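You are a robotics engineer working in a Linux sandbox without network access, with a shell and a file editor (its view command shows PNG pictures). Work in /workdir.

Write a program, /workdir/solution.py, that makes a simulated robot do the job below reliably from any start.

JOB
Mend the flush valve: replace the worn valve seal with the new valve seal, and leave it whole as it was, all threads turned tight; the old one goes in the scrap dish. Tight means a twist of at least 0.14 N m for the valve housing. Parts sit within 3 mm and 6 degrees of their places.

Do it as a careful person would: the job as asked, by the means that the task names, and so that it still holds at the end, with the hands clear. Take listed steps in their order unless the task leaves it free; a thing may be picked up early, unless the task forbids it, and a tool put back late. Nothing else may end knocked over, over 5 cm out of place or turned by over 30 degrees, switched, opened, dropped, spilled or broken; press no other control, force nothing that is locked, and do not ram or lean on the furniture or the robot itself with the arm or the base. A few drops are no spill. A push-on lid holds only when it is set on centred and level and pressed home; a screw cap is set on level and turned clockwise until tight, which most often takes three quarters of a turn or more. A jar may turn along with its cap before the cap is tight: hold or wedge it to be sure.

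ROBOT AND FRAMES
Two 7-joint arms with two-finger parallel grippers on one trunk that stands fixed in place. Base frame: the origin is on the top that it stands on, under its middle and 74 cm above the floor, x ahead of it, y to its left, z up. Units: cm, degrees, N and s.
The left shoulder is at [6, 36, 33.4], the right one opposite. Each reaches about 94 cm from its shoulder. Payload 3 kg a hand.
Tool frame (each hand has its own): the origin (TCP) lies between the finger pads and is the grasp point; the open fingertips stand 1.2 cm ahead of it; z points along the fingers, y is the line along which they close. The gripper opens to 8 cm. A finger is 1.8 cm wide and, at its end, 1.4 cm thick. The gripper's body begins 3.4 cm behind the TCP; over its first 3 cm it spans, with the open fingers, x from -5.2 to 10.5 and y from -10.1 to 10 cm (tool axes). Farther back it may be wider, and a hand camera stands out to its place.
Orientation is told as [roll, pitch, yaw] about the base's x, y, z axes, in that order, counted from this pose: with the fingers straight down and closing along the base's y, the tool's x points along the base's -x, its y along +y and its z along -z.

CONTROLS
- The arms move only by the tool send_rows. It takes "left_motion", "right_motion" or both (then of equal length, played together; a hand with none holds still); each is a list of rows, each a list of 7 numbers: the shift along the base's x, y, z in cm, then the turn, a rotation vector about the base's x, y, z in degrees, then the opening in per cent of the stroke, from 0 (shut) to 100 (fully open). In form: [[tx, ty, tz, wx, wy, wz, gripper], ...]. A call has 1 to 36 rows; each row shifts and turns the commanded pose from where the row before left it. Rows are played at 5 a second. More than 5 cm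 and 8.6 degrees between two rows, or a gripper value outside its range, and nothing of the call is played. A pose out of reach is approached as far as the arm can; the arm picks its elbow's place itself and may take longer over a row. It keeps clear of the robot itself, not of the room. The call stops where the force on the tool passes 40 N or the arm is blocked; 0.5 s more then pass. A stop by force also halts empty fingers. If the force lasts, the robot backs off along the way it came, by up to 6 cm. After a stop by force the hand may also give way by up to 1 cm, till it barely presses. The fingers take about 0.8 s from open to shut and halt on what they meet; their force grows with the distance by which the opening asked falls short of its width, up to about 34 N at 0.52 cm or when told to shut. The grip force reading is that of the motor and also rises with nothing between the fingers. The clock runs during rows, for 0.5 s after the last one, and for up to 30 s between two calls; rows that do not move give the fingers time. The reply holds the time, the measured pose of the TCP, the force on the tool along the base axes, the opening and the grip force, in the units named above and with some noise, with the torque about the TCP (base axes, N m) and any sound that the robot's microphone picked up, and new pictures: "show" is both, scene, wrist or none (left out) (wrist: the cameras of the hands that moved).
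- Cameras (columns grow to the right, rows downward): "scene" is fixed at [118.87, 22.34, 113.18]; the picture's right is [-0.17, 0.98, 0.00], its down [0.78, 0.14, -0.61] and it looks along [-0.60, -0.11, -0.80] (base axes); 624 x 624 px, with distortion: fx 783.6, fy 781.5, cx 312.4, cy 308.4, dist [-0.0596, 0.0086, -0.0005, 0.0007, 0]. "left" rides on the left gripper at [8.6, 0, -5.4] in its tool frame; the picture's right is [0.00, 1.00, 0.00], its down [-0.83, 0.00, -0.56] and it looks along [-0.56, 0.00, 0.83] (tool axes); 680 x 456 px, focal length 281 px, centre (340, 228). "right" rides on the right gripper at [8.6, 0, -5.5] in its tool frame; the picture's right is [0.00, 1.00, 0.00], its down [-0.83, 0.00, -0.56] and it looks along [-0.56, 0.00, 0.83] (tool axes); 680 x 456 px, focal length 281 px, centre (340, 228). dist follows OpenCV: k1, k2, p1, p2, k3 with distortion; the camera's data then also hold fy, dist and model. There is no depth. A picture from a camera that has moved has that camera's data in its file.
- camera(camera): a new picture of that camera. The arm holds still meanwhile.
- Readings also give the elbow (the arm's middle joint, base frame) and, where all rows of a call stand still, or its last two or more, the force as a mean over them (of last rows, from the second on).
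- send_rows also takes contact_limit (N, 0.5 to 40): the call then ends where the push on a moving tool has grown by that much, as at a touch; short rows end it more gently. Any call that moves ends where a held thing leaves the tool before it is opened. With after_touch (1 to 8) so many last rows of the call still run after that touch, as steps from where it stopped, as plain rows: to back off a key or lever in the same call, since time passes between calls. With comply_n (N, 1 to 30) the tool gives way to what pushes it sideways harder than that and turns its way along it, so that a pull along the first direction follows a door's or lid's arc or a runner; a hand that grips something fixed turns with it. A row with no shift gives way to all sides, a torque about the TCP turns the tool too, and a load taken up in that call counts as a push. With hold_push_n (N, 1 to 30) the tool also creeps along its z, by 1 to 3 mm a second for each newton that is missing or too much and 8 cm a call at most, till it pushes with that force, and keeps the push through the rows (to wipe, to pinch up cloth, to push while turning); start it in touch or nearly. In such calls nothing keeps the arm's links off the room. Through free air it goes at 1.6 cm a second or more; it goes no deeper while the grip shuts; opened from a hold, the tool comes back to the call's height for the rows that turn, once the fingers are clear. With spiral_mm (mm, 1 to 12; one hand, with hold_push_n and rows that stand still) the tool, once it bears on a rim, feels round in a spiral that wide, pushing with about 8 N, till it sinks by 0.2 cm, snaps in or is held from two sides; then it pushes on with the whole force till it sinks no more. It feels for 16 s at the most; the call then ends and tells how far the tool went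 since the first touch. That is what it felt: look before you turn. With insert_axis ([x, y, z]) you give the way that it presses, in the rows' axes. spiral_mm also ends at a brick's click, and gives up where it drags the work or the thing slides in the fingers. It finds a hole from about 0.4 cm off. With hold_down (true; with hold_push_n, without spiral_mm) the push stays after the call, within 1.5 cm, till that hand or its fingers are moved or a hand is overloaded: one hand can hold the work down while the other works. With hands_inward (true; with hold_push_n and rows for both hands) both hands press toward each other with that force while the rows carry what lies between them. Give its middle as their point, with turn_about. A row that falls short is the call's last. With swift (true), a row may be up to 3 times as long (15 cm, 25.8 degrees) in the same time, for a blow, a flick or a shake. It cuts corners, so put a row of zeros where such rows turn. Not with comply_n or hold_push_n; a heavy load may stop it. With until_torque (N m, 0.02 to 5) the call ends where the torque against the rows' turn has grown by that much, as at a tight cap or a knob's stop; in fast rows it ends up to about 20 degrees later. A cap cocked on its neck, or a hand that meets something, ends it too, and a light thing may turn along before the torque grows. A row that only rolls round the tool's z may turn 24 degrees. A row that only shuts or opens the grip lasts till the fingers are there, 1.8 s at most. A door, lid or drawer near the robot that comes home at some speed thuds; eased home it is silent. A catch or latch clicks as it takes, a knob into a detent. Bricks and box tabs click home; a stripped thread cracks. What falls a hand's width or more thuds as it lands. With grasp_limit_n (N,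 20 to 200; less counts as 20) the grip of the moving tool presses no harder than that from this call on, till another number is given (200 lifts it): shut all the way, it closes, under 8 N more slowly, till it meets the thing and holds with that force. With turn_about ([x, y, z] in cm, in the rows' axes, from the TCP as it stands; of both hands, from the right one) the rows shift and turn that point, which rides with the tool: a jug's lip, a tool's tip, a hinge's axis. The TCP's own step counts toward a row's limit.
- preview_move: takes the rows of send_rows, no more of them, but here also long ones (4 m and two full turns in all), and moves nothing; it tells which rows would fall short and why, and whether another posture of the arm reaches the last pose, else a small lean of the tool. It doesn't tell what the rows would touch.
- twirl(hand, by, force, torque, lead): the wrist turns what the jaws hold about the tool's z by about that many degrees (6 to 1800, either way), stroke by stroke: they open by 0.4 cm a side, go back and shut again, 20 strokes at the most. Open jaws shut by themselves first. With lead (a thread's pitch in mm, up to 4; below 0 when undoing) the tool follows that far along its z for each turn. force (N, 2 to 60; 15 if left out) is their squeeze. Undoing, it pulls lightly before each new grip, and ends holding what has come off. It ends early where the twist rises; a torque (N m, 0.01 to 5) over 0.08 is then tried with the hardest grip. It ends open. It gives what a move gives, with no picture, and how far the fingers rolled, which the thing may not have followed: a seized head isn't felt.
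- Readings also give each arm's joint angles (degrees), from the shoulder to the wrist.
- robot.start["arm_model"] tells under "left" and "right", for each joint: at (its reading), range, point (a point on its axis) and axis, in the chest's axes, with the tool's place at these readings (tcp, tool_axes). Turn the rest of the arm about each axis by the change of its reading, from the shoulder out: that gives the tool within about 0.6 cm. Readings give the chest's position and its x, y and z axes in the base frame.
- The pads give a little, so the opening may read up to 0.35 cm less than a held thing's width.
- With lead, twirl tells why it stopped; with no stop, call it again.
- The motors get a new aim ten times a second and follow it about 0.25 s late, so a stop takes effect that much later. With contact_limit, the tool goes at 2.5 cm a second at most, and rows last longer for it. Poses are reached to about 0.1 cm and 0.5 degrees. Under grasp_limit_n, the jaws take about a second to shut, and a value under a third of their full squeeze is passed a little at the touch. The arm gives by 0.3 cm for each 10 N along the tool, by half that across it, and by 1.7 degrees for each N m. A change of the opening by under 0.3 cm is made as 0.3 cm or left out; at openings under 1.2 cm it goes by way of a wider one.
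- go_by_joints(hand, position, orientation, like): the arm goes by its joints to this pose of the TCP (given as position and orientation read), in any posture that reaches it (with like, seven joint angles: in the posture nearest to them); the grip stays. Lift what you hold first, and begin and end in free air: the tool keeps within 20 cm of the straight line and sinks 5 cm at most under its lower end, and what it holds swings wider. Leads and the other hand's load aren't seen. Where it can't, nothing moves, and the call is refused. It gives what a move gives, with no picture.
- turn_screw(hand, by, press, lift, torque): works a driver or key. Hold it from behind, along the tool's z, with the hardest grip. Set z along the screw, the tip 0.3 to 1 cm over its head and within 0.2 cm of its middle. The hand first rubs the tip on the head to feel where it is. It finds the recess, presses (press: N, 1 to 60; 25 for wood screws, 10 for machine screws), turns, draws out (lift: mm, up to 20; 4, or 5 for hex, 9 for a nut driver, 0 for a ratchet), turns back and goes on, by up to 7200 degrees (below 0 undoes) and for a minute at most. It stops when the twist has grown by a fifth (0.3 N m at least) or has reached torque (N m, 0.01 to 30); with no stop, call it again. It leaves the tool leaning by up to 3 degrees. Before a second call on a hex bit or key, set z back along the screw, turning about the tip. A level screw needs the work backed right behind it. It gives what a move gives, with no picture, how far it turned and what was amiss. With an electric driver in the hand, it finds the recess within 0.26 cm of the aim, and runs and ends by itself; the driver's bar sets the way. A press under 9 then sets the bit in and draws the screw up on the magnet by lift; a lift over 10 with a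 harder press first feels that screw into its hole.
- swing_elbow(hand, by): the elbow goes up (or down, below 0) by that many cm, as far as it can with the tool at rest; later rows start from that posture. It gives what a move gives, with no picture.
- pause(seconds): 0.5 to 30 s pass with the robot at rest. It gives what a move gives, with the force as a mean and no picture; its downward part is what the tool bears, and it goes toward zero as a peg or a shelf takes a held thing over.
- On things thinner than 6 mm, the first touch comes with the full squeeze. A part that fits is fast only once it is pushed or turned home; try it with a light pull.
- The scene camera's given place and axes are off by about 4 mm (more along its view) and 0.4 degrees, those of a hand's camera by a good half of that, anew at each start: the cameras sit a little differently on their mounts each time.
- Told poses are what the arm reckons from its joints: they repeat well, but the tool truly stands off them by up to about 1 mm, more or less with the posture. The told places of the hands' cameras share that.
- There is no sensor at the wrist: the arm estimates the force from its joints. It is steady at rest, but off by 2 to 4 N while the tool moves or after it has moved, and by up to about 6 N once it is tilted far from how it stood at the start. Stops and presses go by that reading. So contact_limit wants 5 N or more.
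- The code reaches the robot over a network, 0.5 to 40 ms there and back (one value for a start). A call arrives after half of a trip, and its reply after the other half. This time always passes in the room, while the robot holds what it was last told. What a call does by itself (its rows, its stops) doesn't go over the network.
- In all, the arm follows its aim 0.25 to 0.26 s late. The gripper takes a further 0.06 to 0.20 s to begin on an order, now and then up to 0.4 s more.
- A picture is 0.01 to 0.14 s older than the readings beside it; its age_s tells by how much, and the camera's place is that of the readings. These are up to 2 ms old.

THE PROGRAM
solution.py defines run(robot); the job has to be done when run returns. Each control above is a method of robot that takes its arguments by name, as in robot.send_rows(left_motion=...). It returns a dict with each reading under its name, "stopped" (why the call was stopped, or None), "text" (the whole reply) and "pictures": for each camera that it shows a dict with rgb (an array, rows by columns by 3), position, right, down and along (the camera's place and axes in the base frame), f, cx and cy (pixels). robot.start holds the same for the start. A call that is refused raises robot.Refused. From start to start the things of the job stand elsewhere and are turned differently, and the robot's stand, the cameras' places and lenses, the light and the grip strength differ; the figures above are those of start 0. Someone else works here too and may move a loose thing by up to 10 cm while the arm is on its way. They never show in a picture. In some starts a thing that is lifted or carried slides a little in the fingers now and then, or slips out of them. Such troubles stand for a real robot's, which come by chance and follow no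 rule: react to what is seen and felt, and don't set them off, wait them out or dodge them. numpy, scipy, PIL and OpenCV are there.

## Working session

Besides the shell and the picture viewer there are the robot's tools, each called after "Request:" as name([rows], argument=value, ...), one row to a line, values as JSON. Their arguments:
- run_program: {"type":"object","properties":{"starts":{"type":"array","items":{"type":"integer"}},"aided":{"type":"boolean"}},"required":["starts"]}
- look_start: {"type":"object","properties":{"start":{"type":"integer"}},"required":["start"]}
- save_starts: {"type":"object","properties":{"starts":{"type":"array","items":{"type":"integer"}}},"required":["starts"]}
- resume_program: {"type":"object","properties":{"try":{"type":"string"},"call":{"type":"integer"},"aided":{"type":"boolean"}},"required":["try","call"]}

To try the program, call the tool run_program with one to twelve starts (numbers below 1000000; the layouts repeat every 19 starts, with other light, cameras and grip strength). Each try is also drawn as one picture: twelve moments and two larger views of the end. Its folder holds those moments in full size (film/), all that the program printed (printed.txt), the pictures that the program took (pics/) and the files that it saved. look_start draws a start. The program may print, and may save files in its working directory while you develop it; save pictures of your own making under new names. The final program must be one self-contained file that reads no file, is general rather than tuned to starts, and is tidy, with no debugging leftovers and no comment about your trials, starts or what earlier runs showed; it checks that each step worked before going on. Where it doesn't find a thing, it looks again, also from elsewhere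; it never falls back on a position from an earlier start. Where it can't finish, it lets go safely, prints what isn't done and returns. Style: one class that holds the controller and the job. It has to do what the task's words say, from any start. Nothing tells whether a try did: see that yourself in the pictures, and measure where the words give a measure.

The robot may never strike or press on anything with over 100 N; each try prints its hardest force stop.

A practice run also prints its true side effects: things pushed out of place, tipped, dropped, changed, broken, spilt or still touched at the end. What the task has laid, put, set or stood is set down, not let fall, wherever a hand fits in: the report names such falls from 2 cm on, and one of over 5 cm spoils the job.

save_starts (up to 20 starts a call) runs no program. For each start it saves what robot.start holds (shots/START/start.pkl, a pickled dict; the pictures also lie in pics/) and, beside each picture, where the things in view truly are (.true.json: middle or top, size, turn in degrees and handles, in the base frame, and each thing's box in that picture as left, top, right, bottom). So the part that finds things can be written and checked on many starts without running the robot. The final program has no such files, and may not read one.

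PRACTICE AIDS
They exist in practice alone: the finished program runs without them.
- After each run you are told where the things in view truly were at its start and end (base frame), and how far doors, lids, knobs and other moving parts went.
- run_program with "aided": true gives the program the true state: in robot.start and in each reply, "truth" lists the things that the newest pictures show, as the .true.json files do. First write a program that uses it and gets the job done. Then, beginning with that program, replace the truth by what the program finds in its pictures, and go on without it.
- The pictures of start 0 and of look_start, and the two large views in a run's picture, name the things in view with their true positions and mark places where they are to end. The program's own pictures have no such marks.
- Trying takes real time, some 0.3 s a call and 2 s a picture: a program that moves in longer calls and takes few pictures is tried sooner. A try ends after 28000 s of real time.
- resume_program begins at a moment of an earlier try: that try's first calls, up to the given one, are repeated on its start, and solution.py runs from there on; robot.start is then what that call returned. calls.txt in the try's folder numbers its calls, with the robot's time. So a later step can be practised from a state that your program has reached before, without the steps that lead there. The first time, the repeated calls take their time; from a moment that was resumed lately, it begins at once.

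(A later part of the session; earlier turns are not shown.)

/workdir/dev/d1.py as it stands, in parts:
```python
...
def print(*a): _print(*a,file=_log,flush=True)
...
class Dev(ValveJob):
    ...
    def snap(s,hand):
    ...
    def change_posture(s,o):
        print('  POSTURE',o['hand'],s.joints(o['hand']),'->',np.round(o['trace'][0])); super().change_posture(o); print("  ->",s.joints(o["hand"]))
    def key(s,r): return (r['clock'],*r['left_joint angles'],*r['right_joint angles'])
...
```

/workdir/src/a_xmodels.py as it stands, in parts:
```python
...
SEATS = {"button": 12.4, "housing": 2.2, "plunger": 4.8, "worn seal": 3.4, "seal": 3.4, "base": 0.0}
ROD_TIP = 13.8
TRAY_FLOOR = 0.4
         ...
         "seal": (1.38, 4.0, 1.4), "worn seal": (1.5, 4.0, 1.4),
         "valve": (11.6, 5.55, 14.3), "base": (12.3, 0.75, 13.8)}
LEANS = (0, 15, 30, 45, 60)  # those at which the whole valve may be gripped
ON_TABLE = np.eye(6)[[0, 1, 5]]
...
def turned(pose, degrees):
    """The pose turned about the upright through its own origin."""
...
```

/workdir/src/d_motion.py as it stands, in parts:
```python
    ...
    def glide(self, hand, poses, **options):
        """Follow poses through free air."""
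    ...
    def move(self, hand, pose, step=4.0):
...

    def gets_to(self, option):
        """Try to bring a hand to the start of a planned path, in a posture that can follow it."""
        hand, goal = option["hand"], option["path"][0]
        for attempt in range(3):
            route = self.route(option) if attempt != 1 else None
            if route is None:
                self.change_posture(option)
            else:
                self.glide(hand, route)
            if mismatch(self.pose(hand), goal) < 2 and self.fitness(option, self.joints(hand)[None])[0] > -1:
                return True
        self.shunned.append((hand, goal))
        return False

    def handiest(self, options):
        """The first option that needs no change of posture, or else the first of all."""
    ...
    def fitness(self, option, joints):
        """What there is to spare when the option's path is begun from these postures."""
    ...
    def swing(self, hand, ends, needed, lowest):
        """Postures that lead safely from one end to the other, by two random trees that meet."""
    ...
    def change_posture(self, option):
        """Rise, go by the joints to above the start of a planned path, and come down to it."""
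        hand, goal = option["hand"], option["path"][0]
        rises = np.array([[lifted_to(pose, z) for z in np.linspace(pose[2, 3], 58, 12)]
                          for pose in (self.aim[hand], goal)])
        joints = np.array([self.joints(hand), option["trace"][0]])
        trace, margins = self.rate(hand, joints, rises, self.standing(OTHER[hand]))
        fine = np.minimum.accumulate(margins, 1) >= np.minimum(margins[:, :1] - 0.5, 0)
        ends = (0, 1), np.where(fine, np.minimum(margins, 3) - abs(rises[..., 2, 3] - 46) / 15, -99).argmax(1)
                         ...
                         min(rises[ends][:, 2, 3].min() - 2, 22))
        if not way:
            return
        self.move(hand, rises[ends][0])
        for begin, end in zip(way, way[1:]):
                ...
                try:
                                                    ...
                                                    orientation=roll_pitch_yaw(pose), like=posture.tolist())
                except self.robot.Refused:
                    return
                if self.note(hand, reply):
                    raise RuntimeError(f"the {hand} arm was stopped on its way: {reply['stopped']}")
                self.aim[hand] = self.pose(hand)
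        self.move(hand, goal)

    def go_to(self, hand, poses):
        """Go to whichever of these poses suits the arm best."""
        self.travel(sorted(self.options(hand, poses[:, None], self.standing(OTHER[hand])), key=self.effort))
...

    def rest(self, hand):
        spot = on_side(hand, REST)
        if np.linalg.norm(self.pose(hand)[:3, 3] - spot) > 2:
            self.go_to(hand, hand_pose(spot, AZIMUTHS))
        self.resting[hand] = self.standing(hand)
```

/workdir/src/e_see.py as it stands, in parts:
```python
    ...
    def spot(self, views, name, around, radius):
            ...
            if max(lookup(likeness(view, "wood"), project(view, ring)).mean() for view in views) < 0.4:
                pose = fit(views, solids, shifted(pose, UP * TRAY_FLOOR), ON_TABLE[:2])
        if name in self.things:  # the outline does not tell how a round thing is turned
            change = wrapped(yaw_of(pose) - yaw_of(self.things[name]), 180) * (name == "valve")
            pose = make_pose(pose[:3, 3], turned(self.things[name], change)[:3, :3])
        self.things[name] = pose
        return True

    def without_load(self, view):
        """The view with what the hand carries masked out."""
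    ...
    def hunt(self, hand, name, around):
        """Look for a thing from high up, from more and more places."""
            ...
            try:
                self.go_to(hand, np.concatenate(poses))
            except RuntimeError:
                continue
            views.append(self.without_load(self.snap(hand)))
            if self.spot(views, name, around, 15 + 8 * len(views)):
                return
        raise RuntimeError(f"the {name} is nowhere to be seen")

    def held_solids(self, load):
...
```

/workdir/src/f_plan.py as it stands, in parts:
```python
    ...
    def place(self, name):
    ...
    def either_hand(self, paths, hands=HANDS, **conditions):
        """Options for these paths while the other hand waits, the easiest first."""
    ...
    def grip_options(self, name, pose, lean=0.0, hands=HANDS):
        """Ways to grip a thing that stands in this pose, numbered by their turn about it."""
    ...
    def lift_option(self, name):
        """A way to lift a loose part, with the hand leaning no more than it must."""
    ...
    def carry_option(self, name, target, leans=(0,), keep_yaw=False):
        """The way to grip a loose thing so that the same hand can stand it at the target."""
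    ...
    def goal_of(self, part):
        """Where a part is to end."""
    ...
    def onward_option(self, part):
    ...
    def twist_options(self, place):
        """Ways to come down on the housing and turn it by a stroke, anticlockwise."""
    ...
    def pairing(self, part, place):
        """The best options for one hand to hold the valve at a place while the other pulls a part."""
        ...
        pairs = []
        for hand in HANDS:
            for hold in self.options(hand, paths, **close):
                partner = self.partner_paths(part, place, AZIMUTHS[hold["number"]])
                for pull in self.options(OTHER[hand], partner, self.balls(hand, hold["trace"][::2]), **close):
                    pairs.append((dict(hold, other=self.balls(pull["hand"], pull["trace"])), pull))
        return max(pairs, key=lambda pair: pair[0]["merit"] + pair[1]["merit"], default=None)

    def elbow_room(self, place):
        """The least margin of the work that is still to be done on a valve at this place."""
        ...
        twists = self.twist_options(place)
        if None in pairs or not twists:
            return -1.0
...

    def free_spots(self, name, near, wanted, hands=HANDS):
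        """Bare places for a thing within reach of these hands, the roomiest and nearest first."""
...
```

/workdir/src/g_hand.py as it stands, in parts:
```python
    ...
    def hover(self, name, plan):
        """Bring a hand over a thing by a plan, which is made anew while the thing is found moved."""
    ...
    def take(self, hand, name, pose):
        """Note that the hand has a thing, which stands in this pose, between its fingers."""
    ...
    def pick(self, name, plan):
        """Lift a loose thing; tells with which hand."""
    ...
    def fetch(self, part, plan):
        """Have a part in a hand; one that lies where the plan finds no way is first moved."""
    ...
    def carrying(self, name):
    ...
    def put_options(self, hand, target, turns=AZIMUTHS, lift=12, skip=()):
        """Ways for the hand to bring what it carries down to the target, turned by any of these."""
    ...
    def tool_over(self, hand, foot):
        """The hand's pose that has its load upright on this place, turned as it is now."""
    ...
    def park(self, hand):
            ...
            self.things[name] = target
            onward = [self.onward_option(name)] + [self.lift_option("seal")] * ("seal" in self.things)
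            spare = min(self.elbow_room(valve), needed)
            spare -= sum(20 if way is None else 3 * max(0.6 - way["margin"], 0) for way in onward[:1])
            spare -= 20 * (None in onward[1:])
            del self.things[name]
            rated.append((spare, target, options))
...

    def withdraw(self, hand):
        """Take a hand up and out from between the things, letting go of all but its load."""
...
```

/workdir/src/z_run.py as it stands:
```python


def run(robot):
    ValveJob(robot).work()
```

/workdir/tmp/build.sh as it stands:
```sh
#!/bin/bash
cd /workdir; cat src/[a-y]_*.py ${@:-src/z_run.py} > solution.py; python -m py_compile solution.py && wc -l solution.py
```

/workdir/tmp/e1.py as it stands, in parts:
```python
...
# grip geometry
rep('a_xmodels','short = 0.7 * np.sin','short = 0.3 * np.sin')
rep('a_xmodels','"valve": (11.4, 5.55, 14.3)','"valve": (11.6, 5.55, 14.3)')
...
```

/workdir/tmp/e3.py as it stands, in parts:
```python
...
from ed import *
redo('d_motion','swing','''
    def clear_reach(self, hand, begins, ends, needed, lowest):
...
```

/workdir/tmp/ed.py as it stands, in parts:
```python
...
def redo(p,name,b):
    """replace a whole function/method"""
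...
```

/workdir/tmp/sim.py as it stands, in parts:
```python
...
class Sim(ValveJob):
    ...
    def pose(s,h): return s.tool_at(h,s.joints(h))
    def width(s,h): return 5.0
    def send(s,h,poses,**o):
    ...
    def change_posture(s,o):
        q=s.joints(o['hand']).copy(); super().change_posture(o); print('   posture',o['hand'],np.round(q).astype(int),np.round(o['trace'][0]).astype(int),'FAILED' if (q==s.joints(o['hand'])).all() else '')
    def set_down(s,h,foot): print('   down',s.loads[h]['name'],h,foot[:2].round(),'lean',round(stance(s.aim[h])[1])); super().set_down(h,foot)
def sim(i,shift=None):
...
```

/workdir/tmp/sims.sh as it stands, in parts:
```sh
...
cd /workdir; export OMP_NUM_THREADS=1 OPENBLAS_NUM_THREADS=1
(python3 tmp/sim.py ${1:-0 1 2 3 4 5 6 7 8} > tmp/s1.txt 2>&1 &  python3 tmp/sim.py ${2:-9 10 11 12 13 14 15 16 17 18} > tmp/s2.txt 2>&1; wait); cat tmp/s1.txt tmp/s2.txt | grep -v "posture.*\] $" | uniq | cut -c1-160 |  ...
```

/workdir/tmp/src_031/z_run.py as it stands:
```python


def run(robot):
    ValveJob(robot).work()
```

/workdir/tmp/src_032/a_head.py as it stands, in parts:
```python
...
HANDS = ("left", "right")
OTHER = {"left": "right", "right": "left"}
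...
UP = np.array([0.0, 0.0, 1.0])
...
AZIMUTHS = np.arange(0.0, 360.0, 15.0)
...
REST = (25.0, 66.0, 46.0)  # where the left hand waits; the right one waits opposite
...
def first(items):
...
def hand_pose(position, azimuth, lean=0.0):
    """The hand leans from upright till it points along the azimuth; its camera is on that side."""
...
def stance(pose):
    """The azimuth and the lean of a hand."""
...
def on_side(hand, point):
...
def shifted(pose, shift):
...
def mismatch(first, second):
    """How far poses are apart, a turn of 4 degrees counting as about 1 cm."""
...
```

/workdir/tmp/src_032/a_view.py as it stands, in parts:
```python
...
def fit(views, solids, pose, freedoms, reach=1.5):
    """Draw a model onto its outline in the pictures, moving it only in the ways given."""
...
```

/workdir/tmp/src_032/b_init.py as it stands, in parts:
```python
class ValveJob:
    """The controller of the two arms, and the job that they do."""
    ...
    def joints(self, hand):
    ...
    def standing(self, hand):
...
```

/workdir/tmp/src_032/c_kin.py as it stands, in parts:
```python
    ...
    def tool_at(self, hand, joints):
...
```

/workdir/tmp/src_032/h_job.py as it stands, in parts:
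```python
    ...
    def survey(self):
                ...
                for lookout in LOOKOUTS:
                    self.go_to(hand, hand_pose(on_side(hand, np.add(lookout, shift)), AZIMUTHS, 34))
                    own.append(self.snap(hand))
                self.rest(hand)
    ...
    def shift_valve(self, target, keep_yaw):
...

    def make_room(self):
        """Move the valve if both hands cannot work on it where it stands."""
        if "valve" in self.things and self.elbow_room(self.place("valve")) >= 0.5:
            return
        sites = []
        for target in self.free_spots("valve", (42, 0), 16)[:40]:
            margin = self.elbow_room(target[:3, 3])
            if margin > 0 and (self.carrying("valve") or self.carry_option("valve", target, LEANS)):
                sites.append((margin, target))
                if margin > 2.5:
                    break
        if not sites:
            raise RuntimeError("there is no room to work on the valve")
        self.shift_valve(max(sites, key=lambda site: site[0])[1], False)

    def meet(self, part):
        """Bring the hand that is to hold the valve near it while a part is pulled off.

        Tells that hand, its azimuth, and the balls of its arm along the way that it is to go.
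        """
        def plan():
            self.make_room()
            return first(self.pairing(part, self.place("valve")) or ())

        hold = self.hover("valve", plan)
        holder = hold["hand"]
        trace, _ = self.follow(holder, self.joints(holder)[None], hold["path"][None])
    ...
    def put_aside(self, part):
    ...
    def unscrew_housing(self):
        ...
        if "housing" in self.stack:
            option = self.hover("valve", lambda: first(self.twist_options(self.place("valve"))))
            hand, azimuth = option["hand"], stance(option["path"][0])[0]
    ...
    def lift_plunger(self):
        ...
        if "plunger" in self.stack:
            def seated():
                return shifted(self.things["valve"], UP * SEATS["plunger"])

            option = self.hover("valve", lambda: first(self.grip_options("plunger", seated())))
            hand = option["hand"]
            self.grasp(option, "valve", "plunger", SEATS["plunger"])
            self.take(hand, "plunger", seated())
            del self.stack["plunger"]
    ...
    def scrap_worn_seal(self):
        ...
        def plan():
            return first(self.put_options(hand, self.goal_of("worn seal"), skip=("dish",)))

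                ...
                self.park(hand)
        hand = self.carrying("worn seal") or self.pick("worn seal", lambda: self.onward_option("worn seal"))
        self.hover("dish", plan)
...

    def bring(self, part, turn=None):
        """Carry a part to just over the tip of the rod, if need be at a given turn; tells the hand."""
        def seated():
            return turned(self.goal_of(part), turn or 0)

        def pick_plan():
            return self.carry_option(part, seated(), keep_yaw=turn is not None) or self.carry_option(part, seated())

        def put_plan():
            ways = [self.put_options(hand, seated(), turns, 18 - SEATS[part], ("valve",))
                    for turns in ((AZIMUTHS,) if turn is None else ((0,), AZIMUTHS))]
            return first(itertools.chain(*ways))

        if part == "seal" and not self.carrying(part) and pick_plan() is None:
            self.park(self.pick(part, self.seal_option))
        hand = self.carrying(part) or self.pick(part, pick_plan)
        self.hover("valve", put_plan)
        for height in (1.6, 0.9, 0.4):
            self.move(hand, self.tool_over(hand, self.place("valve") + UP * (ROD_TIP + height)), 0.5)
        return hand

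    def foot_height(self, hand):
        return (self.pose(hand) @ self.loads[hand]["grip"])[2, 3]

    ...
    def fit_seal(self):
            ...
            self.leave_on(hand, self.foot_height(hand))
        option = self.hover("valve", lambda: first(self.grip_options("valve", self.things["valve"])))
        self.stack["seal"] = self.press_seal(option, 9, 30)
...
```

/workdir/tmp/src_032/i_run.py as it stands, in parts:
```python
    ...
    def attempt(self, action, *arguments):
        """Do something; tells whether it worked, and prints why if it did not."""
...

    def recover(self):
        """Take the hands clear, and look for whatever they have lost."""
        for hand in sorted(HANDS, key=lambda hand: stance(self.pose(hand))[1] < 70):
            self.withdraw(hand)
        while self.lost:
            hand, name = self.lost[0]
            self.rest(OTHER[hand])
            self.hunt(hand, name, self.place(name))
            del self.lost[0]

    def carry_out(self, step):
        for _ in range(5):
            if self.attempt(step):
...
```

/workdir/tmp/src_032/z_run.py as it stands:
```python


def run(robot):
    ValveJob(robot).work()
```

```bash
cd /workdir && python3 - <<'E'
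import sys; sys.path.insert(0,'tmp'); from ed import *
rep('g_hand','''            onward = [self.onward_option(name)] + [self.lift_option("seal")] * ("seal" in self.things)
            spare = min(self.elbow_room(valve), needed)
            spare -= sum(20 if way is None else 3 * max(0.6 - way["margin"], 0) for way in onward[:1])
            spare -= 20 * (None in onward[1:])
''','''            onward = self.onward_option(name)
            spare = min(self.elbow_room(valve), needed) - (3 * max(0.6 - onward["margin"], 0) if onward else 20)
            spare -= 20 * ("seal" in self.things and self.lift_option("seal") is None)
''')
rep('a_xmodels','"base": (12.3, 0.75, 13.8)','"base": (12.6, 0.75, 13.8)')
redo('h_job','make_room','''    def make_room(self):
        """Move the valve if the hands cannot work on it where it stands, and it can be lifted."""
        carried = self.carrying("valve")
        if not carried and (any(self.loads.values()) or "housing" in self.stack and self.screwed < 200):
            return
        here = -1.0 if carried else self.elbow_room(self.place("valve"))
        sites = []
        for target in self.free_spots("valve", (42, 0), 16)[:40] if here < 0.5 else ():
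            margin = self.elbow_room(target[:3, 3])
            if margin > here + 1 and (carried or self.carry_option("valve", target, LEANS)):
                sites.append((margin, target))
                if margin > 2.5:
                    break
        if sites:
            self.shift_valve(max(sites, key=lambda site: site[0])[1], False)
        elif carried:
            self.shift_valve(self.home, True)

    def over_valve(self, plan):
        """Bring a hand over the valve by the first of the options that a plan gives."""
        def best():
            self.make_room()
            return first(plan())

        return self.hover("valve", best)
''')
rep('h_job','''        def plan():
            self.make_room()
            return first(self.pairing(part, self.place("valve")) or ())

        hold = self.hover("valve", plan)
''','''        hold = self.over_valve(lambda: self.pairing(part, self.place("valve")))
''')
rep('f_plan','''pair[1]["merit"], default=None)''','''pair[1]["merit"], default=())''')
rep('f_plan','''if None in pairs or not twists:''','''if not (all(pairs) and twists):''')
rep('h_job','''self.hover("valve", lambda: first(self.twist_options(self.place("valve"))))''','''self.over_valve(lambda: self.twist_options(self.place("valve")))''',2)
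rep('h_job','''            def seated():
                return shifted(self.things["valve"], UP * SEATS["plunger"])

            option = self.hover("valve", lambda: first(self.grip_options("plunger", seated())))
''','''            option = self.over_valve(lambda: self.grip_options("plunger", self.goal_of("plunger")))
''')
rep('h_job','''self.take(hand, "plunger", seated())''','''self.take(hand, "plunger", self.goal_of("plunger"))''')
rep('h_job','''self.hover("valve", lambda: first(self.grip_options("valve", self.things["valve"])))''','''self.over_valve(lambda: self.grip_options("valve", self.things["valve"]))''')
rep('h_job','''            return first(self.put_options(hand, self.goal_of("worn seal"), skip=("dish",)))''','''            return self.handiest(self.put_options(hand, self.goal_of("worn seal"), skip=("dish",)))''')
rep('h_job','''self.carrying("worn seal") or self.pick("worn seal", lambda: self.onward_option("worn seal"))''','''self.fetch("worn seal", lambda: self.onward_option("worn seal"))''')
redo('h_job','bring','''    def bring(self, part, turn=None):
        """Carry a part to just over the tip of the rod, if need be at a given turn; tells the hand."""
        def seated():
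            return turned(self.goal_of(part), turn or 0)

        def pick_plan():
            return self.carry_option(part, seated(), keep_yaw=turn is not None) or self.carry_option(part, seated())

        def put_plan():
            ways = [self.put_options(hand, seated(), turns, 18 - SEATS[part], ("valve",))
                    for turns in ((AZIMUTHS,) if turn is None else ((0,), AZIMUTHS))]
            return self.handiest(first(filter(None, ways)) or [])

        self.make_room()
        hand = self.fetch(part, pick_plan)
        self.hover("valve", put_plan)
        load = self.loads[hand]
        if np.linalg.norm(load["slide"]) + abs(self.width(hand) - load["width"]) > 0.35:
            raise RuntimeError(f"the {part} has slid in the fingers")
        for height in (1.6, 0.9, 0.4):
            self.move(hand, self.tool_over(hand, self.place("valve") + UP * (ROD_TIP + height)), 0.5)
        return hand
''')
redo('i_run','recover','''    def recover(self):
        """Take the hands clear, look for whatever they have lost, and free them for a new grip."""
        for hand in sorted(HANDS, key=lambda hand: stance(self.pose(hand))[1] < 70):
            self.withdraw(hand)
        while self.lost:
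            hand, name = self.lost[0]
            self.rest(OTHER[hand])
            self.hunt(hand, name, self.place(name))
            del self.lost[0]
        for part in SEATS:
            self.put_aside(part)
''')
rep('i_run','for _ in range(5):','for _ in range(7):')
rep('i_run','''                for hand in HANDS:
                    self.attempt(self.put_aside, self.loads[hand] and self.loads[hand]["name"])
''','''                if self.carrying("valve"):
                    self.attempt(self.shift_valve, self.home, False)
''')
rep('e_see','''                pose = fit(views, solids, shifted(pose, UP * TRAY_FLOOR), ON_TABLE[:2])
''','''                pose = fit(views, solids, shifted(pose, UP * TRAY_FLOOR), ON_TABLE[:2])
                if name == "seal":
                    self.things["tray"] = pose
''')
E
sed -i 's/^    def width(s,h): return 5.0/    def width(s,h): return 0.5/' tmp/sim.py; sed -i "s/print('   posture',o\['hand'\],np.round(q)/print('   posture',(s.loads[o['hand']] or {}).get('name',''),o['hand'],np.round(q)/" tmp/sim.py
sed -i 's/grep -v "posture.\*\\] \$"/grep -v "posture  .*\\] $"/' tmp/sims.sh; cat tmp/sims.sh; time tmp/sims.sh
```

```text
#!/bin/bash
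cd /workdir; export OMP_NUM_THREADS=1 OPENBLAS_NUM_THREADS=1
(python3 tmp/sim.py ${1:-0 1 2 3 4 5 6 7 8} > tmp/s1.txt 2>&1 &  python3 tmp/sim.py ${2:-9 10 11 12 13 14 15 16 17 18} > tmp/s2.txt 2>&1; wait); cat tmp/s1.txt tmp/s2.txt | grep -v "posture  .*\] $" | uniq | cut -c1-160 | awk '/^   down/{printf "%s;", $0; next} {print}' | sed 's/  */ /g; s/ lean 0//g; s/down //g'
START 0 [41.5 8.8] 1.7
 button left [62. 6.]; housing right [54. -2.]; plunger right [63. 15.]; worn seal left [54. 26.] lean 45; seal left [ 38. -10.] lean 20; posture right [-16 -2 56 155 3 26 7] [-10 -2 49 155 3 26 7] FAILED
 done 31 s rows 1586 joint moves 13
START 1 [33.9 -1.1] 2.2
 button left [ 48. -15.]; housing right [ 38. -21.]; plunger right [20. -2.]; worn seal right [59. 23.] lean 45; posture seal left [ 58 16 16 130 -8 34 -25] [-33 -19 87 142 29 43 -65] 
 done 44 s rows 1574 joint moves 4
START 2 [ 8.9 19.1] -1.0
 posture valve right [ 47 5 34 135 69 38 64] [-14 -19 5 156 26 84 23] 
 valve right [ 32. -32.] lean 45; button left [24. 2.]; housing left [48. 34.]; plunger left [63. 42.]; worn seal left [ 20. -15.] lean 45; seal right [15. -2.] lean -20; posture left [-26 23 94 156 -44 34 -43] [-25 24 93 156 -46 35 -41] FAILED
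Setback: no hand gets to work at the seal
 seal right [30. -6.]; posture seal left [-75 -13 137 140 17 31 48] [60 39 12 82 -9 59 -1] 
 posture valve right [-100 77 92 144 -23 99 74] [ 54 14 18 125 65 66 47] 
 valve right [ 9. 19.] lean 60; done 65 s rows 2193 joint moves 19
START 3 [43. 8.6] 0.7
 button left [60. -2.]; housing right [ 46. -15.]; plunger right [58. 9.]; posture left [ 80 40 -8 104 -51 111 -31] [ -31 -40 -19 134 -12 84 -105] FAILED
 posture left [ 80 40 -8 104 -51 111 -31] [-39 -38 -14 134 -8 83 -49] FAILED
 posture left [ 80 40 -8 104 -51 111 -31] [ -33 -39 -18 134 -11 84 -121] FAILED
 posture left [ 80 40 -8 104 -51 111 -31] [-41 -38 -12 134 -7 83 -65] FAILED
 posture left [ 80 40 -8 104 -51 111 -31] [ -35 -39 -16 134 -10 84 -137] FAILED
Setback: the hand does not get to its work
 posture left [ 80 40 -8 104 -51 111 -31] [-43 -38 -11 135 -6 83 -81] FAILED
 worn seal right [ 32. -28.] lean 45; posture worn seal left [ 39 45 36 91 -31 54 -50] [ 83 46 -72 126 57 54 15] 
 worn seal left [58. 24.]; posture seal left [ 27 18 48 136 -24 34 -57] [-50 -31 87 141 43 49 -1] 
 done 45 s rows 1673 joint moves 28
START 4 [40.2 -4.9] 3.2
 button left [56. 8.]; housing left [ 33. -27.]; plunger left [69. 8.]; posture worn seal left [-25 26 80 135 105 -2 39] [-16 34 16 105 37 65 47] 
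 worn seal left [65. 28.] lean 45; done 16 s rows 1537 joint moves 6
START 5 [ 6.6 16.7] -1.0
 posture valve right [ -7 19 88 144 -60 11 -142] [ 9 -20 3 153 -16 73 -25] 
 valve right [ 36. -34.] lean 30; button left [ 50. -27.]; posture housing left [ 40 57 51 58 -42 81 22] [49 48 -5 64 4 68 15] 
 housing left [ 58. -20.]; plunger left [ 33. -21.]; worn seal left [ 18. -19.] lean 45; seal right [20. 4.] lean 35; posture valve right [ 16 -23 18 166 -53 71 -39] [ 35 15 38 127 57 66 47] 
 valve right [ 7. 17.] lean 60; done 43 s rows 1830 joint moves 25
START 6 [42.5 -4.5] 2.5
 button left [57. 9.]; housing left [60. -3.]; plunger left [ 33. -30.]; worn seal left [65. 29.] lean 45; done 17 s rows 1476 joint moves 3
START 7 [ 49. -17.7] 2.7
 button right [54. 2.]; housing right [ 58. -48.]; plunger right [ 63. -30.]; worn seal right [40. 25.] lean 45; done 16 s rows 1486 joint moves 0
START 8 [53. 8.9] 2.9
 button left [54. -9.]; posture housing right [ 73 25 -33 100 16 59 -71] [ 27 -13 33 151 11 41 -49] 
 housing right [27. 0.]; plunger right [69. 8.]; worn seal left [62. 28.] lean 45; posture seal left [ 23 24 47 128 -29 38 31] [102 35 -75 125 44 54 -25] 
 done 32 s rows 1579 joint moves 5
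START 9 [35.5 3.4] 0.1
 valve right [40. -2.]; button left [64. 3.]; housing right [64. 12.]; plunger right [56. -3.]; worn seal left [52. 20.] lean 45; seal left [ 32. -20.] lean 20; posture seal left [ 45 28 21 114 -15 41 45] [114 14 -67 134 19 42 -41] 
 valve right [35. 3.]; done 30 s rows 1721 joint moves 4
START 10 [40.9 5.9] 2.9
 button left [62. 6.]; housing right [21. 4.]; plunger right [54. 12.]; worn seal left [57. 26.] lean 45; done 30 s rows 1556 joint moves 2
START 11 [ 52.6 -14.7] 2.8
 button right [ 63. -45.]; housing right [ 63. -30.]; plunger right [ 54. -58.]; worn seal right [44. 15.] lean 45; done 19 s rows 1488 joint moves 0
START 12 [38.7 10.5] -1.0
 valve right [42. 0.]; button left [64. 6.]; housing left [58. -4.]; plunger left [ 30. -33.]; worn seal left [59. 27.] lean 45; posture valve right [ 90 1 -45 133 1 46 -91] [ 2 17 55 120 -18 51 -89] 
 valve right [39. 10.]; done 26 s rows 1695 joint moves 4
START 13 [43.9 1. ] 2.9
 button left [ 32. -20.]; housing left [62. -2.]; plunger right [69. 12.]; worn seal left [55. 17.] lean 45; seal left [ 45. -18.] lean 20; done 24 s rows 1549 joint moves 4
START 14 [48.2 -7.8] 4.8
 button right [ 64. -20.]; housing right [39. 9.]; plunger left [ 51. -22.]; worn seal right [21. 4.] lean 45; done 15 s rows 1603 joint moves 2
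START 15 [21.4 17.6] -1.0
 valve right [ 42. -24.]; button left [30. -6.]; LIMIT left [ 31. 65. 39. 41. -35. 82. -35.]
 housing left [ 62. -21.]; plunger left [ 32. -15.]; posture worn seal left [ 34 31 24 121 -8 -13 -191] [ 8 44 60 128 -143 16 -81] 
 worn seal left [ 18. -18.] lean 45; posture seal left [ 54 -34 -77 165 -36 84 20] [ 65 14 -5 135 1 80 -1] 
 seal left [22. 8.] lean 48; valve right [21. 18.]; done 35 s rows 1973 joint moves 12
START 16 [ 49.8 -15.3] 3.5
 button left [60. 2.]; housing left [63. 15.]; plunger left [48. 6.]; worn seal left [47. 26.] lean 45; done 14 s rows 1485 joint moves 0
START 17 [53.4 8.1] 2.8
 button left [ 51. -12.]; posture housing right [ 67 24 -28 101 13 58 -40] [ 25 -4 31 142 3 41 -73] 
 housing right [32. 3.]; plunger right [69. 6.]; worn seal left [63. 30.] lean 45; done 25 s rows 1548 joint moves 3
START 18 [27.8 3.7] -1.0
 valve right [42. 0.]; button left [ 34. -18.]; housing left [62. 6.]; plunger left [74. 18.]; worn seal left [55. 28.] lean 45; seal left [ 26. -30.] lean 35; valve left [28. 4.] lean 45; done 22 s rows 1759 joint moves 10
real	5m26.091s
user	9m40.706s
sys	0m1.169s
```

```bash
cd /workdir && cat > tmp/t10.py <<'E'
exec(open('tmp/sim.py').read().split("if __name__")[0])
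old=Sim.swing
def sw(s,hand,ends,needed,lowest):
    w=ValveJob.swing(s,hand,ends,needed,lowest)
    print('    swing',hand,'needed',round(needed,2),'lowest',round(lowest,1),'ends',s.tool_at(hand,ends)[:,:3,3].round(1).tolist(),'m',s.margin(hand,ends,s.standing(OTHER[hand])).round(2),'dirz',s.tool_at(hand,ends)[:,2,2].round(2),'other',s.pose(OTHER[hand])[:3,3].round(1),'len',len(w))
    return w
Sim.swing=sw
def gt(s,o):
    r=ValveJob.gets_to(s,o)
    if not r: print('    not got to',o['hand'],o['path'][0][:3,3].round(1),'margin',round(o['margin'],2),'fit',s.fitness(o,s.joints(o['hand'])[None]),'mis',mismatch(s.pose(o['hand']),o['path'][0]).round(1))
    return r
Sim.gets_to=gt
sim(int(sys.argv[1]))
E
export OMP_NUM_THREADS=1 OPENBLAS_NUM_THREADS=1; (python3 tmp/t10.py 3 > tmp/s1.txt & python3 tmp/t10.py 2 > tmp/s2.txt; wait); cat tmp/s1.txt tmp/s2.txt | cut -c1-220
```

```text
Traceback (most recent call last):
Traceback (most recent call last):
  File "/workdir/tmp/t10.py", line 1, in <module>
    exec(open('tmp/sim.py').read().split("if __name__")[0])
    ~~~~^^^^^^^^^^^^^^^^^^^^^^^^^^^^^^^^^^^^^^^^^^^^^^^^^^^
  File "<string>", line 2
    exec(open('tmp/p5.py').read().split("
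                                        ^
SyntaxError: unterminated string literal (detected at line 2)
  File "/workdir/tmp/t10.py", line 1, in <module>
    exec(open('tmp/sim.py').read().split("if __name__")[0])
    ~~~~^^^^^^^^^^^^^^^^^^^^^^^^^^^^^^^^^^^^^^^^^^^^^^^^^^^
  File "<string>", line 2
    exec(open('tmp/p5.py').read().split("
                                        ^
SyntaxError: unterminated string literal (detected at line 2)
```

```bash
cd /workdir && sed -i '1s/.*/exec(open("tmp\/sim.py").read().rsplit("if __name__",1)[0])/' tmp/t10.py; export OMP_NUM_THREADS=1 OPENBLAS_NUM_THREADS=1; (python3 tmp/t10.py 3 > tmp/s1.txt & python3 tmp/t10.py 2 > tmp/s2.txt; wait); cat tmp/s1.txt tmp/s2.txt | cut -c1-220
```

```text
START 3 [43.   8.6] 0.7
   down button left [60. -2.] lean 0
   down housing right [ 46. -15.] lean 0
    swing right needed 1.5 lowest 22 ends [[46.5, -15.0, 45.0], [43.0, 8.6, 45.7]] m [10.5  12.33] dirz [-1. -1.] other [25. 66. 46.] len 2
   posture  right [ 72  -8 -44 144  -9  43  12] [ 20  13  32 118  -9  51 -57] 
   down plunger right [58.  9.] lean 0
    swing left needed 1.5 lowest 22 ends [[25.0, 66.0, 46.0], [37.0, -1.8, 44.9]] m [8.85 5.97] dirz [-1.  0.] other [ 25. -66.  46.] len 2
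   posture  left [-52 -37  -4 135  -2  82 -40] [ 80  36  -8 105 -52 112 -33] 
    swing left needed 1.5 lowest 22 ends [[37.0, -1.8, 26.1], [25.0, 66.0, 46.0]] m [3.03 8.89] dirz [ 0. -1.] other [43.1  8.8 19.9] len 0
   posture  left [ 80  40  -8 104 -51 111 -31] [ -31  -40  -19  134  -12   84 -105] FAILED
    swing left needed 1.5 lowest 22 ends [[37.0, -1.8, 26.1], [25.0, 66.0, 46.0]] m [3.03 8.89] dirz [ 0. -1.] other [43.1  8.8 19.9] len 0
   posture  left [ 80  40  -8 104 -51 111 -31] [ -31  -40  -19  134  -12   84 -105] FAILED
    swing left needed 1.5 lowest 22 ends [[37.0, -1.8, 26.1], [25.0, 66.0, 46.0]] m [3.03 8.89] dirz [ 0. -1.] other [43.1  8.8 19.9] len 0
   posture  left [ 80  40  -8 104 -51 111 -31] [ -31  -40  -19  134  -12   84 -105] FAILED
    not got to left [25. 66. 46.] margin 8.89 fit [-9.] mis 98.1
    swing left needed 1.5 lowest 22 ends [[37.0, -1.8, 26.1], [25.0, 66.0, 46.0]] m [3.03 8.89] dirz [ 0. -1.] other [43.1  8.8 19.9] len 0
   posture  left [ 80  40  -8 104 -51 111 -31] [-39 -38 -14 134  -8  83 -49] FAILED
    swing left needed 1.5 lowest 22 ends [[37.0, -1.8, 26.1], [25.0, 66.0, 46.0]] m [3.03 8.89] dirz [ 0. -1.] other [43.1  8.8 19.9] len 0
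   posture  left [ 80  40  -8 104 -51 111 -31] [-39 -38 -14 134  -8  83 -49] FAILED
    swing left needed 1.5 lowest 22 ends [[37.0, -1.8, 26.1], [25.0, 66.0, 46.0]] m [3.03 8.89] dirz [ 0. -1.] other [43.1  8.8 19.9] len 0
   posture  left [ 80  40  -8 104 -51 111 -31] [-39 -38 -14 134  -8  83 -49] FAILED
    not got to left [25. 66. 46.] margin 8.89 fit [-9.] mis 105.4
    swing left needed 1.5 lowest 22 ends [[37.0, -1.8, 26.1], [25.0, 66.0, 46.0]] m [3.03 8.92] dirz [ 0. -1.] other [43.1  8.8 19.9] len 0
   posture  left [ 80  40  -8 104 -51 111 -31] [ -33  -39  -18  134  -11   84 -121] FAILED
    swing left needed 1.5 lowest 22 ends [[37.0, -1.8, 26.1], [25.0, 66.0, 46.0]] m [3.03 8.92] dirz [ 0. -1.] other [43.1  8.8 19.9] len 0
   posture  left [ 80  40  -8 104 -51 111 -31] [ -33  -39  -18  134  -11   84 -121] FAILED
    swing left needed 1.5 lowest 22 ends [[37.0, -1.8, 26.1], [25.0, 66.0, 46.0]] m [3.03 8.92] dirz [ 0. -1.] other [43.1  8.8 19.9] len 0
   posture  left [ 80  40  -8 104 -51 111 -31] [ -33  -39  -18  134  -11   84 -121] FAILED
    not got to left [25. 66. 46.] margin 8.92 fit [-9.] mis 95.7
    swing left needed 1.5 lowest 22 ends [[37.0, -1.8, 26.1], [25.0, 66.0, 46.0]] m [3.03 8.88] dirz [ 0. -1.] other [43.1  8.8 19.9] len 0
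   posture  left [ 80  40  -8 104 -51 111 -31] [-41 -38 -12 134  -7  83 -65] FAILED
    swing left needed 1.5 lowest 22 ends [[37.0, -1.8, 26.1], [25.0, 66.0, 46.0]] m [3.03 8.88] dirz [ 0. -1.] other [43.1  8.8 19.9] len 0
   posture  left [ 80  40  -8 104 -51 111 -31] [-41 -38 -12 134  -7  83 -65] FAILED
    swing left needed 1.5 lowest 22 ends [[37.0, -1.8, 26.1], [25.0, 66.0, 46.0]] m [3.03 8.88] dirz [ 0. -1.] other [43.1  8.8 19.9] len 0
   posture  left [ 80  40  -8 104 -51 111 -31] [-41 -38 -12 134  -7  83 -65] FAILED
    not got to left [25. 66. 46.] margin 8.88 fit [-9.] mis 103.9
    swing left needed 1.5 lowest 22 ends [[37.0, -1.8, 26.1], [25.0, 66.0, 46.0]] m [3.03 8.91] dirz [ 0. -1.] other [43.1  8.8 19.9] len 0
   posture  left [ 80  40  -8 104 -51 111 -31] [ -35  -39  -16  134  -10   84 -137] FAILED
    swing left needed 1.5 lowest 22 ends [[37.0, -1.8, 26.1], [25.0, 66.0, 46.0]] m [3.03 8.91] dirz [ 0. -1.] other [43.1  8.8 19.9] len 0
   posture  left [ 80  40  -8 104 -51 111 -31] [ -35  -39  -16  134  -10   84 -137] FAILED
    swing left needed 1.5 lowest 22 ends [[37.0, -1.8, 26.1], [25.0, 66.0, 46.0]] m [3.03 8.91] dirz [ 0. -1.] other [43.1  8.8 19.9] len 0
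   posture  left [ 80  40  -8 104 -51 111 -31] [ -35  -39  -16  134  -10   84 -137] FAILED
    not got to left [25. 66. 46.] margin 8.91 fit [-9.] mis 93.3
Setback: the hand does not get to its work
    swing left needed 1.5 lowest 22 ends [[37.0, -1.8, 26.1], [25.0, 66.0, 46.0]] m [3.03 8.87] dirz [ 0. -1.] other [43.1  8.8 19.9] len 0
   posture  left [ 80  40  -8 104 -51 111 -31] [-43 -38 -11 135  -6  83 -81] FAILED
    swing left needed 1.5 lowest 22 ends [[37.0, -1.8, 26.1], [25.0, 66.0, 46.0]] m [3.03 8.87] dirz [ 0. -1.] other [43.1  8.8 19.9] len 0
   posture  left [ 80  40  -8 104 -51 111 -31] [-43 -38 -11 135  -6  83 -81] FAILED
    swing left needed 1.5 lowest 22 ends [[37.0, -1.8, 26.1], [25.0, 66.0, 46.0]] m [3.03 8.87] dirz [ 0. -1.] other [43.1  8.8 19.9] len 0
   posture  left [ 80  40  -8 104 -51 111 -31] [-43 -38 -11 135  -6  83 -81] FAILED
    not got to left [25. 66. 46.] margin 8.87 fit [-9.] mis 102.2
    swing left needed 1.5 lowest 22 ends [[37.0, -1.8, 26.1], [25.0, 66.0, 46.0]] m [3.03 8.87] dirz [ 0. -1.] other [43.1  8.8 19.9] len 14
   posture  left [ 80  40  -8 104 -51 111 -31] [-46 -38  -9 135  -5  83 -97] 
   down worn seal right [ 32. -28.] lean 45
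    swing left needed 1.5 lowest 22 ends [[31.5, -28.5, 45.9], [58.2, 24.2, 46.0]] m [6.2  9.18] dirz [-1. -1.] other [ 25. -66.  46.] len 2
   posture worn seal left [ 39  45  36  91 -31  54 -50] [ 83  46 -72 126  57  54  15] 
   down worn seal left [58. 24.] lean 0
    swing left needed 1.5 lowest 11.8 ends [[58.2, 24.2, 46.2], [17.7, -13.1, 13.8]] m [9.57 3.36] dirz [-1. -1.] other [ 25. -66.  46.] len 3
   posture  left [ 83  42 -72 126  54  53  17] [ 27  17  48 136 -23  34 -57] 
    swing left needed 1.5 lowest 11.8 ends [[17.7, -13.1, 13.8], [43.0, 8.6, 47.5]] m [3.39 5.65] dirz [-1. -1.] other [ 25. -66.  46.] len 2
   posture seal left [ 27  18  48 136 -24  34 -57] [-50 -31  87 141  43  49  -1] 
  done 41 s rows 1673 joint moves 28
START 2 [ 8.9 19.1] -1.0
    swing right needed 1.23 lowest 21.6 ends [[9.1, 19.0, 23.6], [31.6, -31.6, 45.5]] m [1.53 9.17] dirz [-0.71 -0.71] other [25.  66.  45.9] len 3
   posture valve right [ 47   5  34 135  69  38  64] [-14 -19   5 156  26  84  23] 
   down valve right [ 32. -32.] lean 45
    swing left needed 0.66 lowest 20.4 ends [[25.0, 66.0, 45.9], [31.5, -31.5, 22.4]] m [8.85 0.96] dirz [-1. -1.] other [ 31.5 -31.9   7. ] len 3
   posture  left [-60 -37   2 135   1  83 -44] [ 53  39  21  81 -15  63 -33] 
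   down button left [24.  2.] lean 0
   down housing left [48. 34.] lean 0
   down plunger left [63. 42.] lean 0
   down worn seal left [ 20. -15.] lean 45
    swing right needed 1.5 lowest 22 ends [[25.0, -66.0, 46.0], [22.7, 36.4, 45.9]] m [8.82 7.87] dirz [-1.   -0.94] other [25. 66. 46.] len 2
   posture  right [-27 -41 -22 134 -15  85 -28] [ 33  59  53  89 -43  41 -25] 
   down seal right [15. -2.] lean -20
    swing left needed 0.87 lowest 22 ends [[25.0, 66.0, 58.0], [15.0, -1.5, 45.8]] m [1.17 4.74] dirz [-1. -1.] other [ 25. -66.  46.] len 2
   posture  left [-160   67  136  130  -42  104  -88] [-25  24  93 156 -46  35 -41] 
    swing left needed 1.5 lowest 22 ends [[15.0, -1.5, 45.8], [15.0, -1.5, 45.8]] m [4.66 4.74] dirz [-1. -1.] other [ 25. -66.  46.] len 2
   posture  left [-26  23  94 156 -44  34 -43] [-25  24  93 156 -46  35 -41] FAILED
    swing left needed 1.5 lowest 22 ends [[15.0, -1.5, 45.8], [15.0, -1.5, 45.8]] m [4.66 4.74] dirz [-1. -1.] other [ 25. -66.  46.] len 2
   posture  left [-26  23  94 156 -44  34 -43] [-25  24  93 156 -46  35 -41] FAILED
    not got to left [15.  -1.5 13.4] margin 0.4 fit [-8.4] mis 0.0
Setback: no hand gets to work at the seal
   down seal right [30. -6.] lean 0
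    swing left needed 1.5 lowest 22 ends [[30.0, -6.0, 45.8], [31.5, -31.5, 44.0]] m [5.7  3.61] dirz [-1. -1.] other [ 25. -66.  46.] len 2
   posture seal left [-75 -13 137 140  17  31  48] [60 39 12 82 -9 59 -1] 
    swing left needed 1.2 lowest 22 ends [[31.5, -31.5, 43.8], [24.0, 1.5, 45.8]] m [1.5  5.84] dirz [-1. -1.] other [ 25. -66.  46.] len 2
   posture  left [ 98  47 -40  81  32  64 -16] [ 49  -3  14 158   2  25  31] 
    swing right needed 0.52 lowest 21.6 ends [[31.7, -31.6, 45.5], [9.2, 19.1, 23.6]] m [5.33 0.82] dirz [-0.5 -0.5] other [25. 66. 46.] len 3
   posture valve right [-100   77   92  144  -23   99   74] [ 54  14  18 125  65  66  47] 
   down valve right [ 9. 19.] lean 60
  done 62 s rows 2193 joint moves 19
```

```bash
cd /workdir && python3 - <<'E'
import sys; sys.path.insert(0,'tmp'); from ed import *
redo('d_motion','gets_to','''    def gets_to(self, option):
        """Try to bring a hand to the start of a planned path, in a posture that can follow it."""
        hand, goal = option["hand"], option["path"][0]
        for attempt in range(3):
            route = self.route(option) if attempt != 1 else None
            if route is not None:
                self.glide(hand, route)
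            elif not self.change_posture(option):
                break
            if mismatch(self.pose(hand), goal) < 2 and self.fitness(option, self.joints(hand)[None])[0] > -1:
                self.shunned.clear()
                return True
        self.shunned.append((hand, goal))
        return False
''')
rep('d_motion','''        """Rise, go by the joints to above the start of a planned path, and come down to it."""''','''        """Rise, go by the joints to above the start of a path and come down; tells if it set out."""''')
rep('d_motion','''        if not way:
            return
''','''        if not way:
            return False
''')
rep('d_motion','''                except self.robot.Refused:
                    return
''','''                except self.robot.Refused:
                    return True
''')
rep('d_motion','''        self.move(hand, goal)

    def go_to''','''        self.move(hand, goal)
        return True

    def go_to''')
redo('d_motion','go_to','''    def goes_to(self, hand, poses):
        """Try to go to whichever of these poses suits the arm best."""
        options = self.either_hand(poses[:, None], (hand,), self.standing(OTHER[hand]))
        return any(map(self.gets_to, options[:4]))
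''')
redo('d_motion','rest','''    def rest(self, hand):
        """Take a hand to where it waits; the other one goes first if it stands in the way."""
        def retires(side):
            spot = on_side(side, REST)
            return np.linalg.norm(self.pose(side)[:3, 3] - spot) < 2 or self.goes_to(side, hand_pose(spot, AZIMUTHS))

        if not (retires(hand) or retires(OTHER[hand]) and retires(hand)):
            raise RuntimeError(f"the {hand} hand does not get out of the way")
        self.resting[hand] = self.standing(hand)
''')
rep('d_motion','''        options = self.either_hand(poses[:, None], (hand,), self.standing(OTHER[hand]))
        return any(map(self.gets_to, options[:4]))''','''        options = sorted(self.options(hand, poses[:, None], self.standing(OTHER[hand])), key=self.effort)
        return any(map(self.gets_to, options[:4]))''')
rep('e_see','''            try:
                self.go_to(hand, np.concatenate(poses))
            except RuntimeError:
                continue
            views.append(self.without_load(self.snap(hand)))
            if self.spot(views, name, around, 15 + 8 * len(views)):
                return
''','''            if self.goes_to(hand, np.concatenate(poses)):
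                views.append(self.without_load(self.snap(hand)))
                if self.spot(views, name, around, 15 + 8 * len(views)):
                    return
''')
rep('h_job','''                    self.go_to(hand, hand_pose(on_side(hand, np.add(lookout, shift)), AZIMUTHS, 34))
''','''                    self.goes_to(hand, hand_pose(on_side(hand, np.add(lookout, shift)), AZIMUTHS, 34))
''')
E
grep -n "go_to(" src/*.py; sed -i 's/super().change_posture(o); print("  ->",s.joints(o\["hand"\]))/r=super().change_posture(o); print("  ->",s.joints(o["hand"]),r); return r/' dev/d1.py; grep -n "change_posture" dev/d1.py
python3 - <<'E'
s=open('/workdir/tmp/sim.py').read()
s=s.replace("super().change_posture(o); print(","r=super().change_posture(o); print(").replace(""".all() else '')
""",""".all() else ''); return r
""")
open('/workdir/tmp/sim.py','w').write(s)
E
tmp/sims.sh "3 0" "2 5"
```

```text
46:    def change_posture(s,o):
47:        print('  POSTURE',o['hand'],s.joints(o['hand']),'->',np.round(o['trace'][0])); r=super().change_posture(o); print("  ->",s.joints(o["hand"]),r); return r
START 3 [43. 8.6] 0.7
 button left [60. -2.]; housing right [ 46. -15.]; plunger right [58. 9.]; posture left [ 80 40 -8 104 -51 111 -31] [ -31 -40 -19 134 -12 84 -105] FAILED
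 posture left [ 80 40 -8 104 -51 111 -31] [-39 -38 -14 134 -8 83 -49] FAILED
 posture left [ 80 40 -8 104 -51 111 -31] [ -33 -39 -18 134 -11 84 -121] FAILED
 posture left [ 80 40 -8 104 -51 111 -31] [-41 -38 -12 134 -7 83 -65] FAILED
 worn seal right [59. 23.] lean 45; posture seal left [ 27 18 48 136 -24 34 -57] [-50 -31 87 141 43 49 -1] 
 done 23 s rows 1674 joint moves 9
START 0 [41.5 8.8] 1.7
 button left [62. 6.]; housing right [54. -2.]; plunger right [63. 15.]; worn seal left [54. 26.] lean 45; seal left [ 38. -10.] lean 20; posture right [-16 -2 56 155 3 26 7] [-10 -2 49 155 3 26 7] FAILED
 done 31 s rows 1586 joint moves 13
START 2 [ 8.9 19.1] -1.0
 posture valve right [ 47 5 34 135 69 38 64] [-14 -19 5 156 26 84 23] 
 valve right [ 32. -32.] lean 45; button left [24. 2.]; housing left [48. 34.]; plunger left [63. 42.]; worn seal left [ 20. -15.] lean 45; seal right [15. -2.] lean -20; posture left [-26 23 94 156 -44 34 -43] [-25 24 93 156 -46 35 -41] FAILED
Setback: no hand gets to work at the seal
 posture seal right [-34 31 98 160 -55 39 -22] [ 14 -5 39 159 8 25 31] 
 seal right [30. -6.]; posture seal left [-75 -13 137 140 17 31 48] [ 28 59 63 79 -53 73 -41] 
 posture button left [ 47 -3 15 158 2 25 -59] [ 28 59 63 79 -53 73 -41] 
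 posture valve right [-21 -5 14 145 21 98 14] [ 54 14 18 125 65 66 47] 
 valve right [ 9. 19.] lean 60; done 67 s rows 2063 joint moves 34
START 5 [ 6.6 16.7] -1.0
 posture valve right [ -7 19 88 144 -60 11 -142] [ 9 -20 3 153 -16 73 -25] 
 valve right [ 36. -34.] lean 30; button left [ 50. -27.]; posture housing left [ 40 57 51 58 -42 81 22] [49 48 -5 64 4 68 15] 
 housing left [ 58. -20.]; plunger left [ 33. -21.]; worn seal left [ 18. -19.] lean 45; seal right [20. 4.] lean 35; posture valve right [ 16 -23 18 166 -53 71 -39] [ 35 15 38 127 57 66 47] 
 valve right [ 7. 17.] lean 60; done 45 s rows 1830 joint moves 25
```

```bash
cd /workdir && tmp/build.sh dev/d1.py && python3 -c "import ast;ast.parse(open('solution.py').read())" && df -h . | tail -1
```

```text
1708 solution.py
/dev/vda        252G  4.9G   77G   7% /
```

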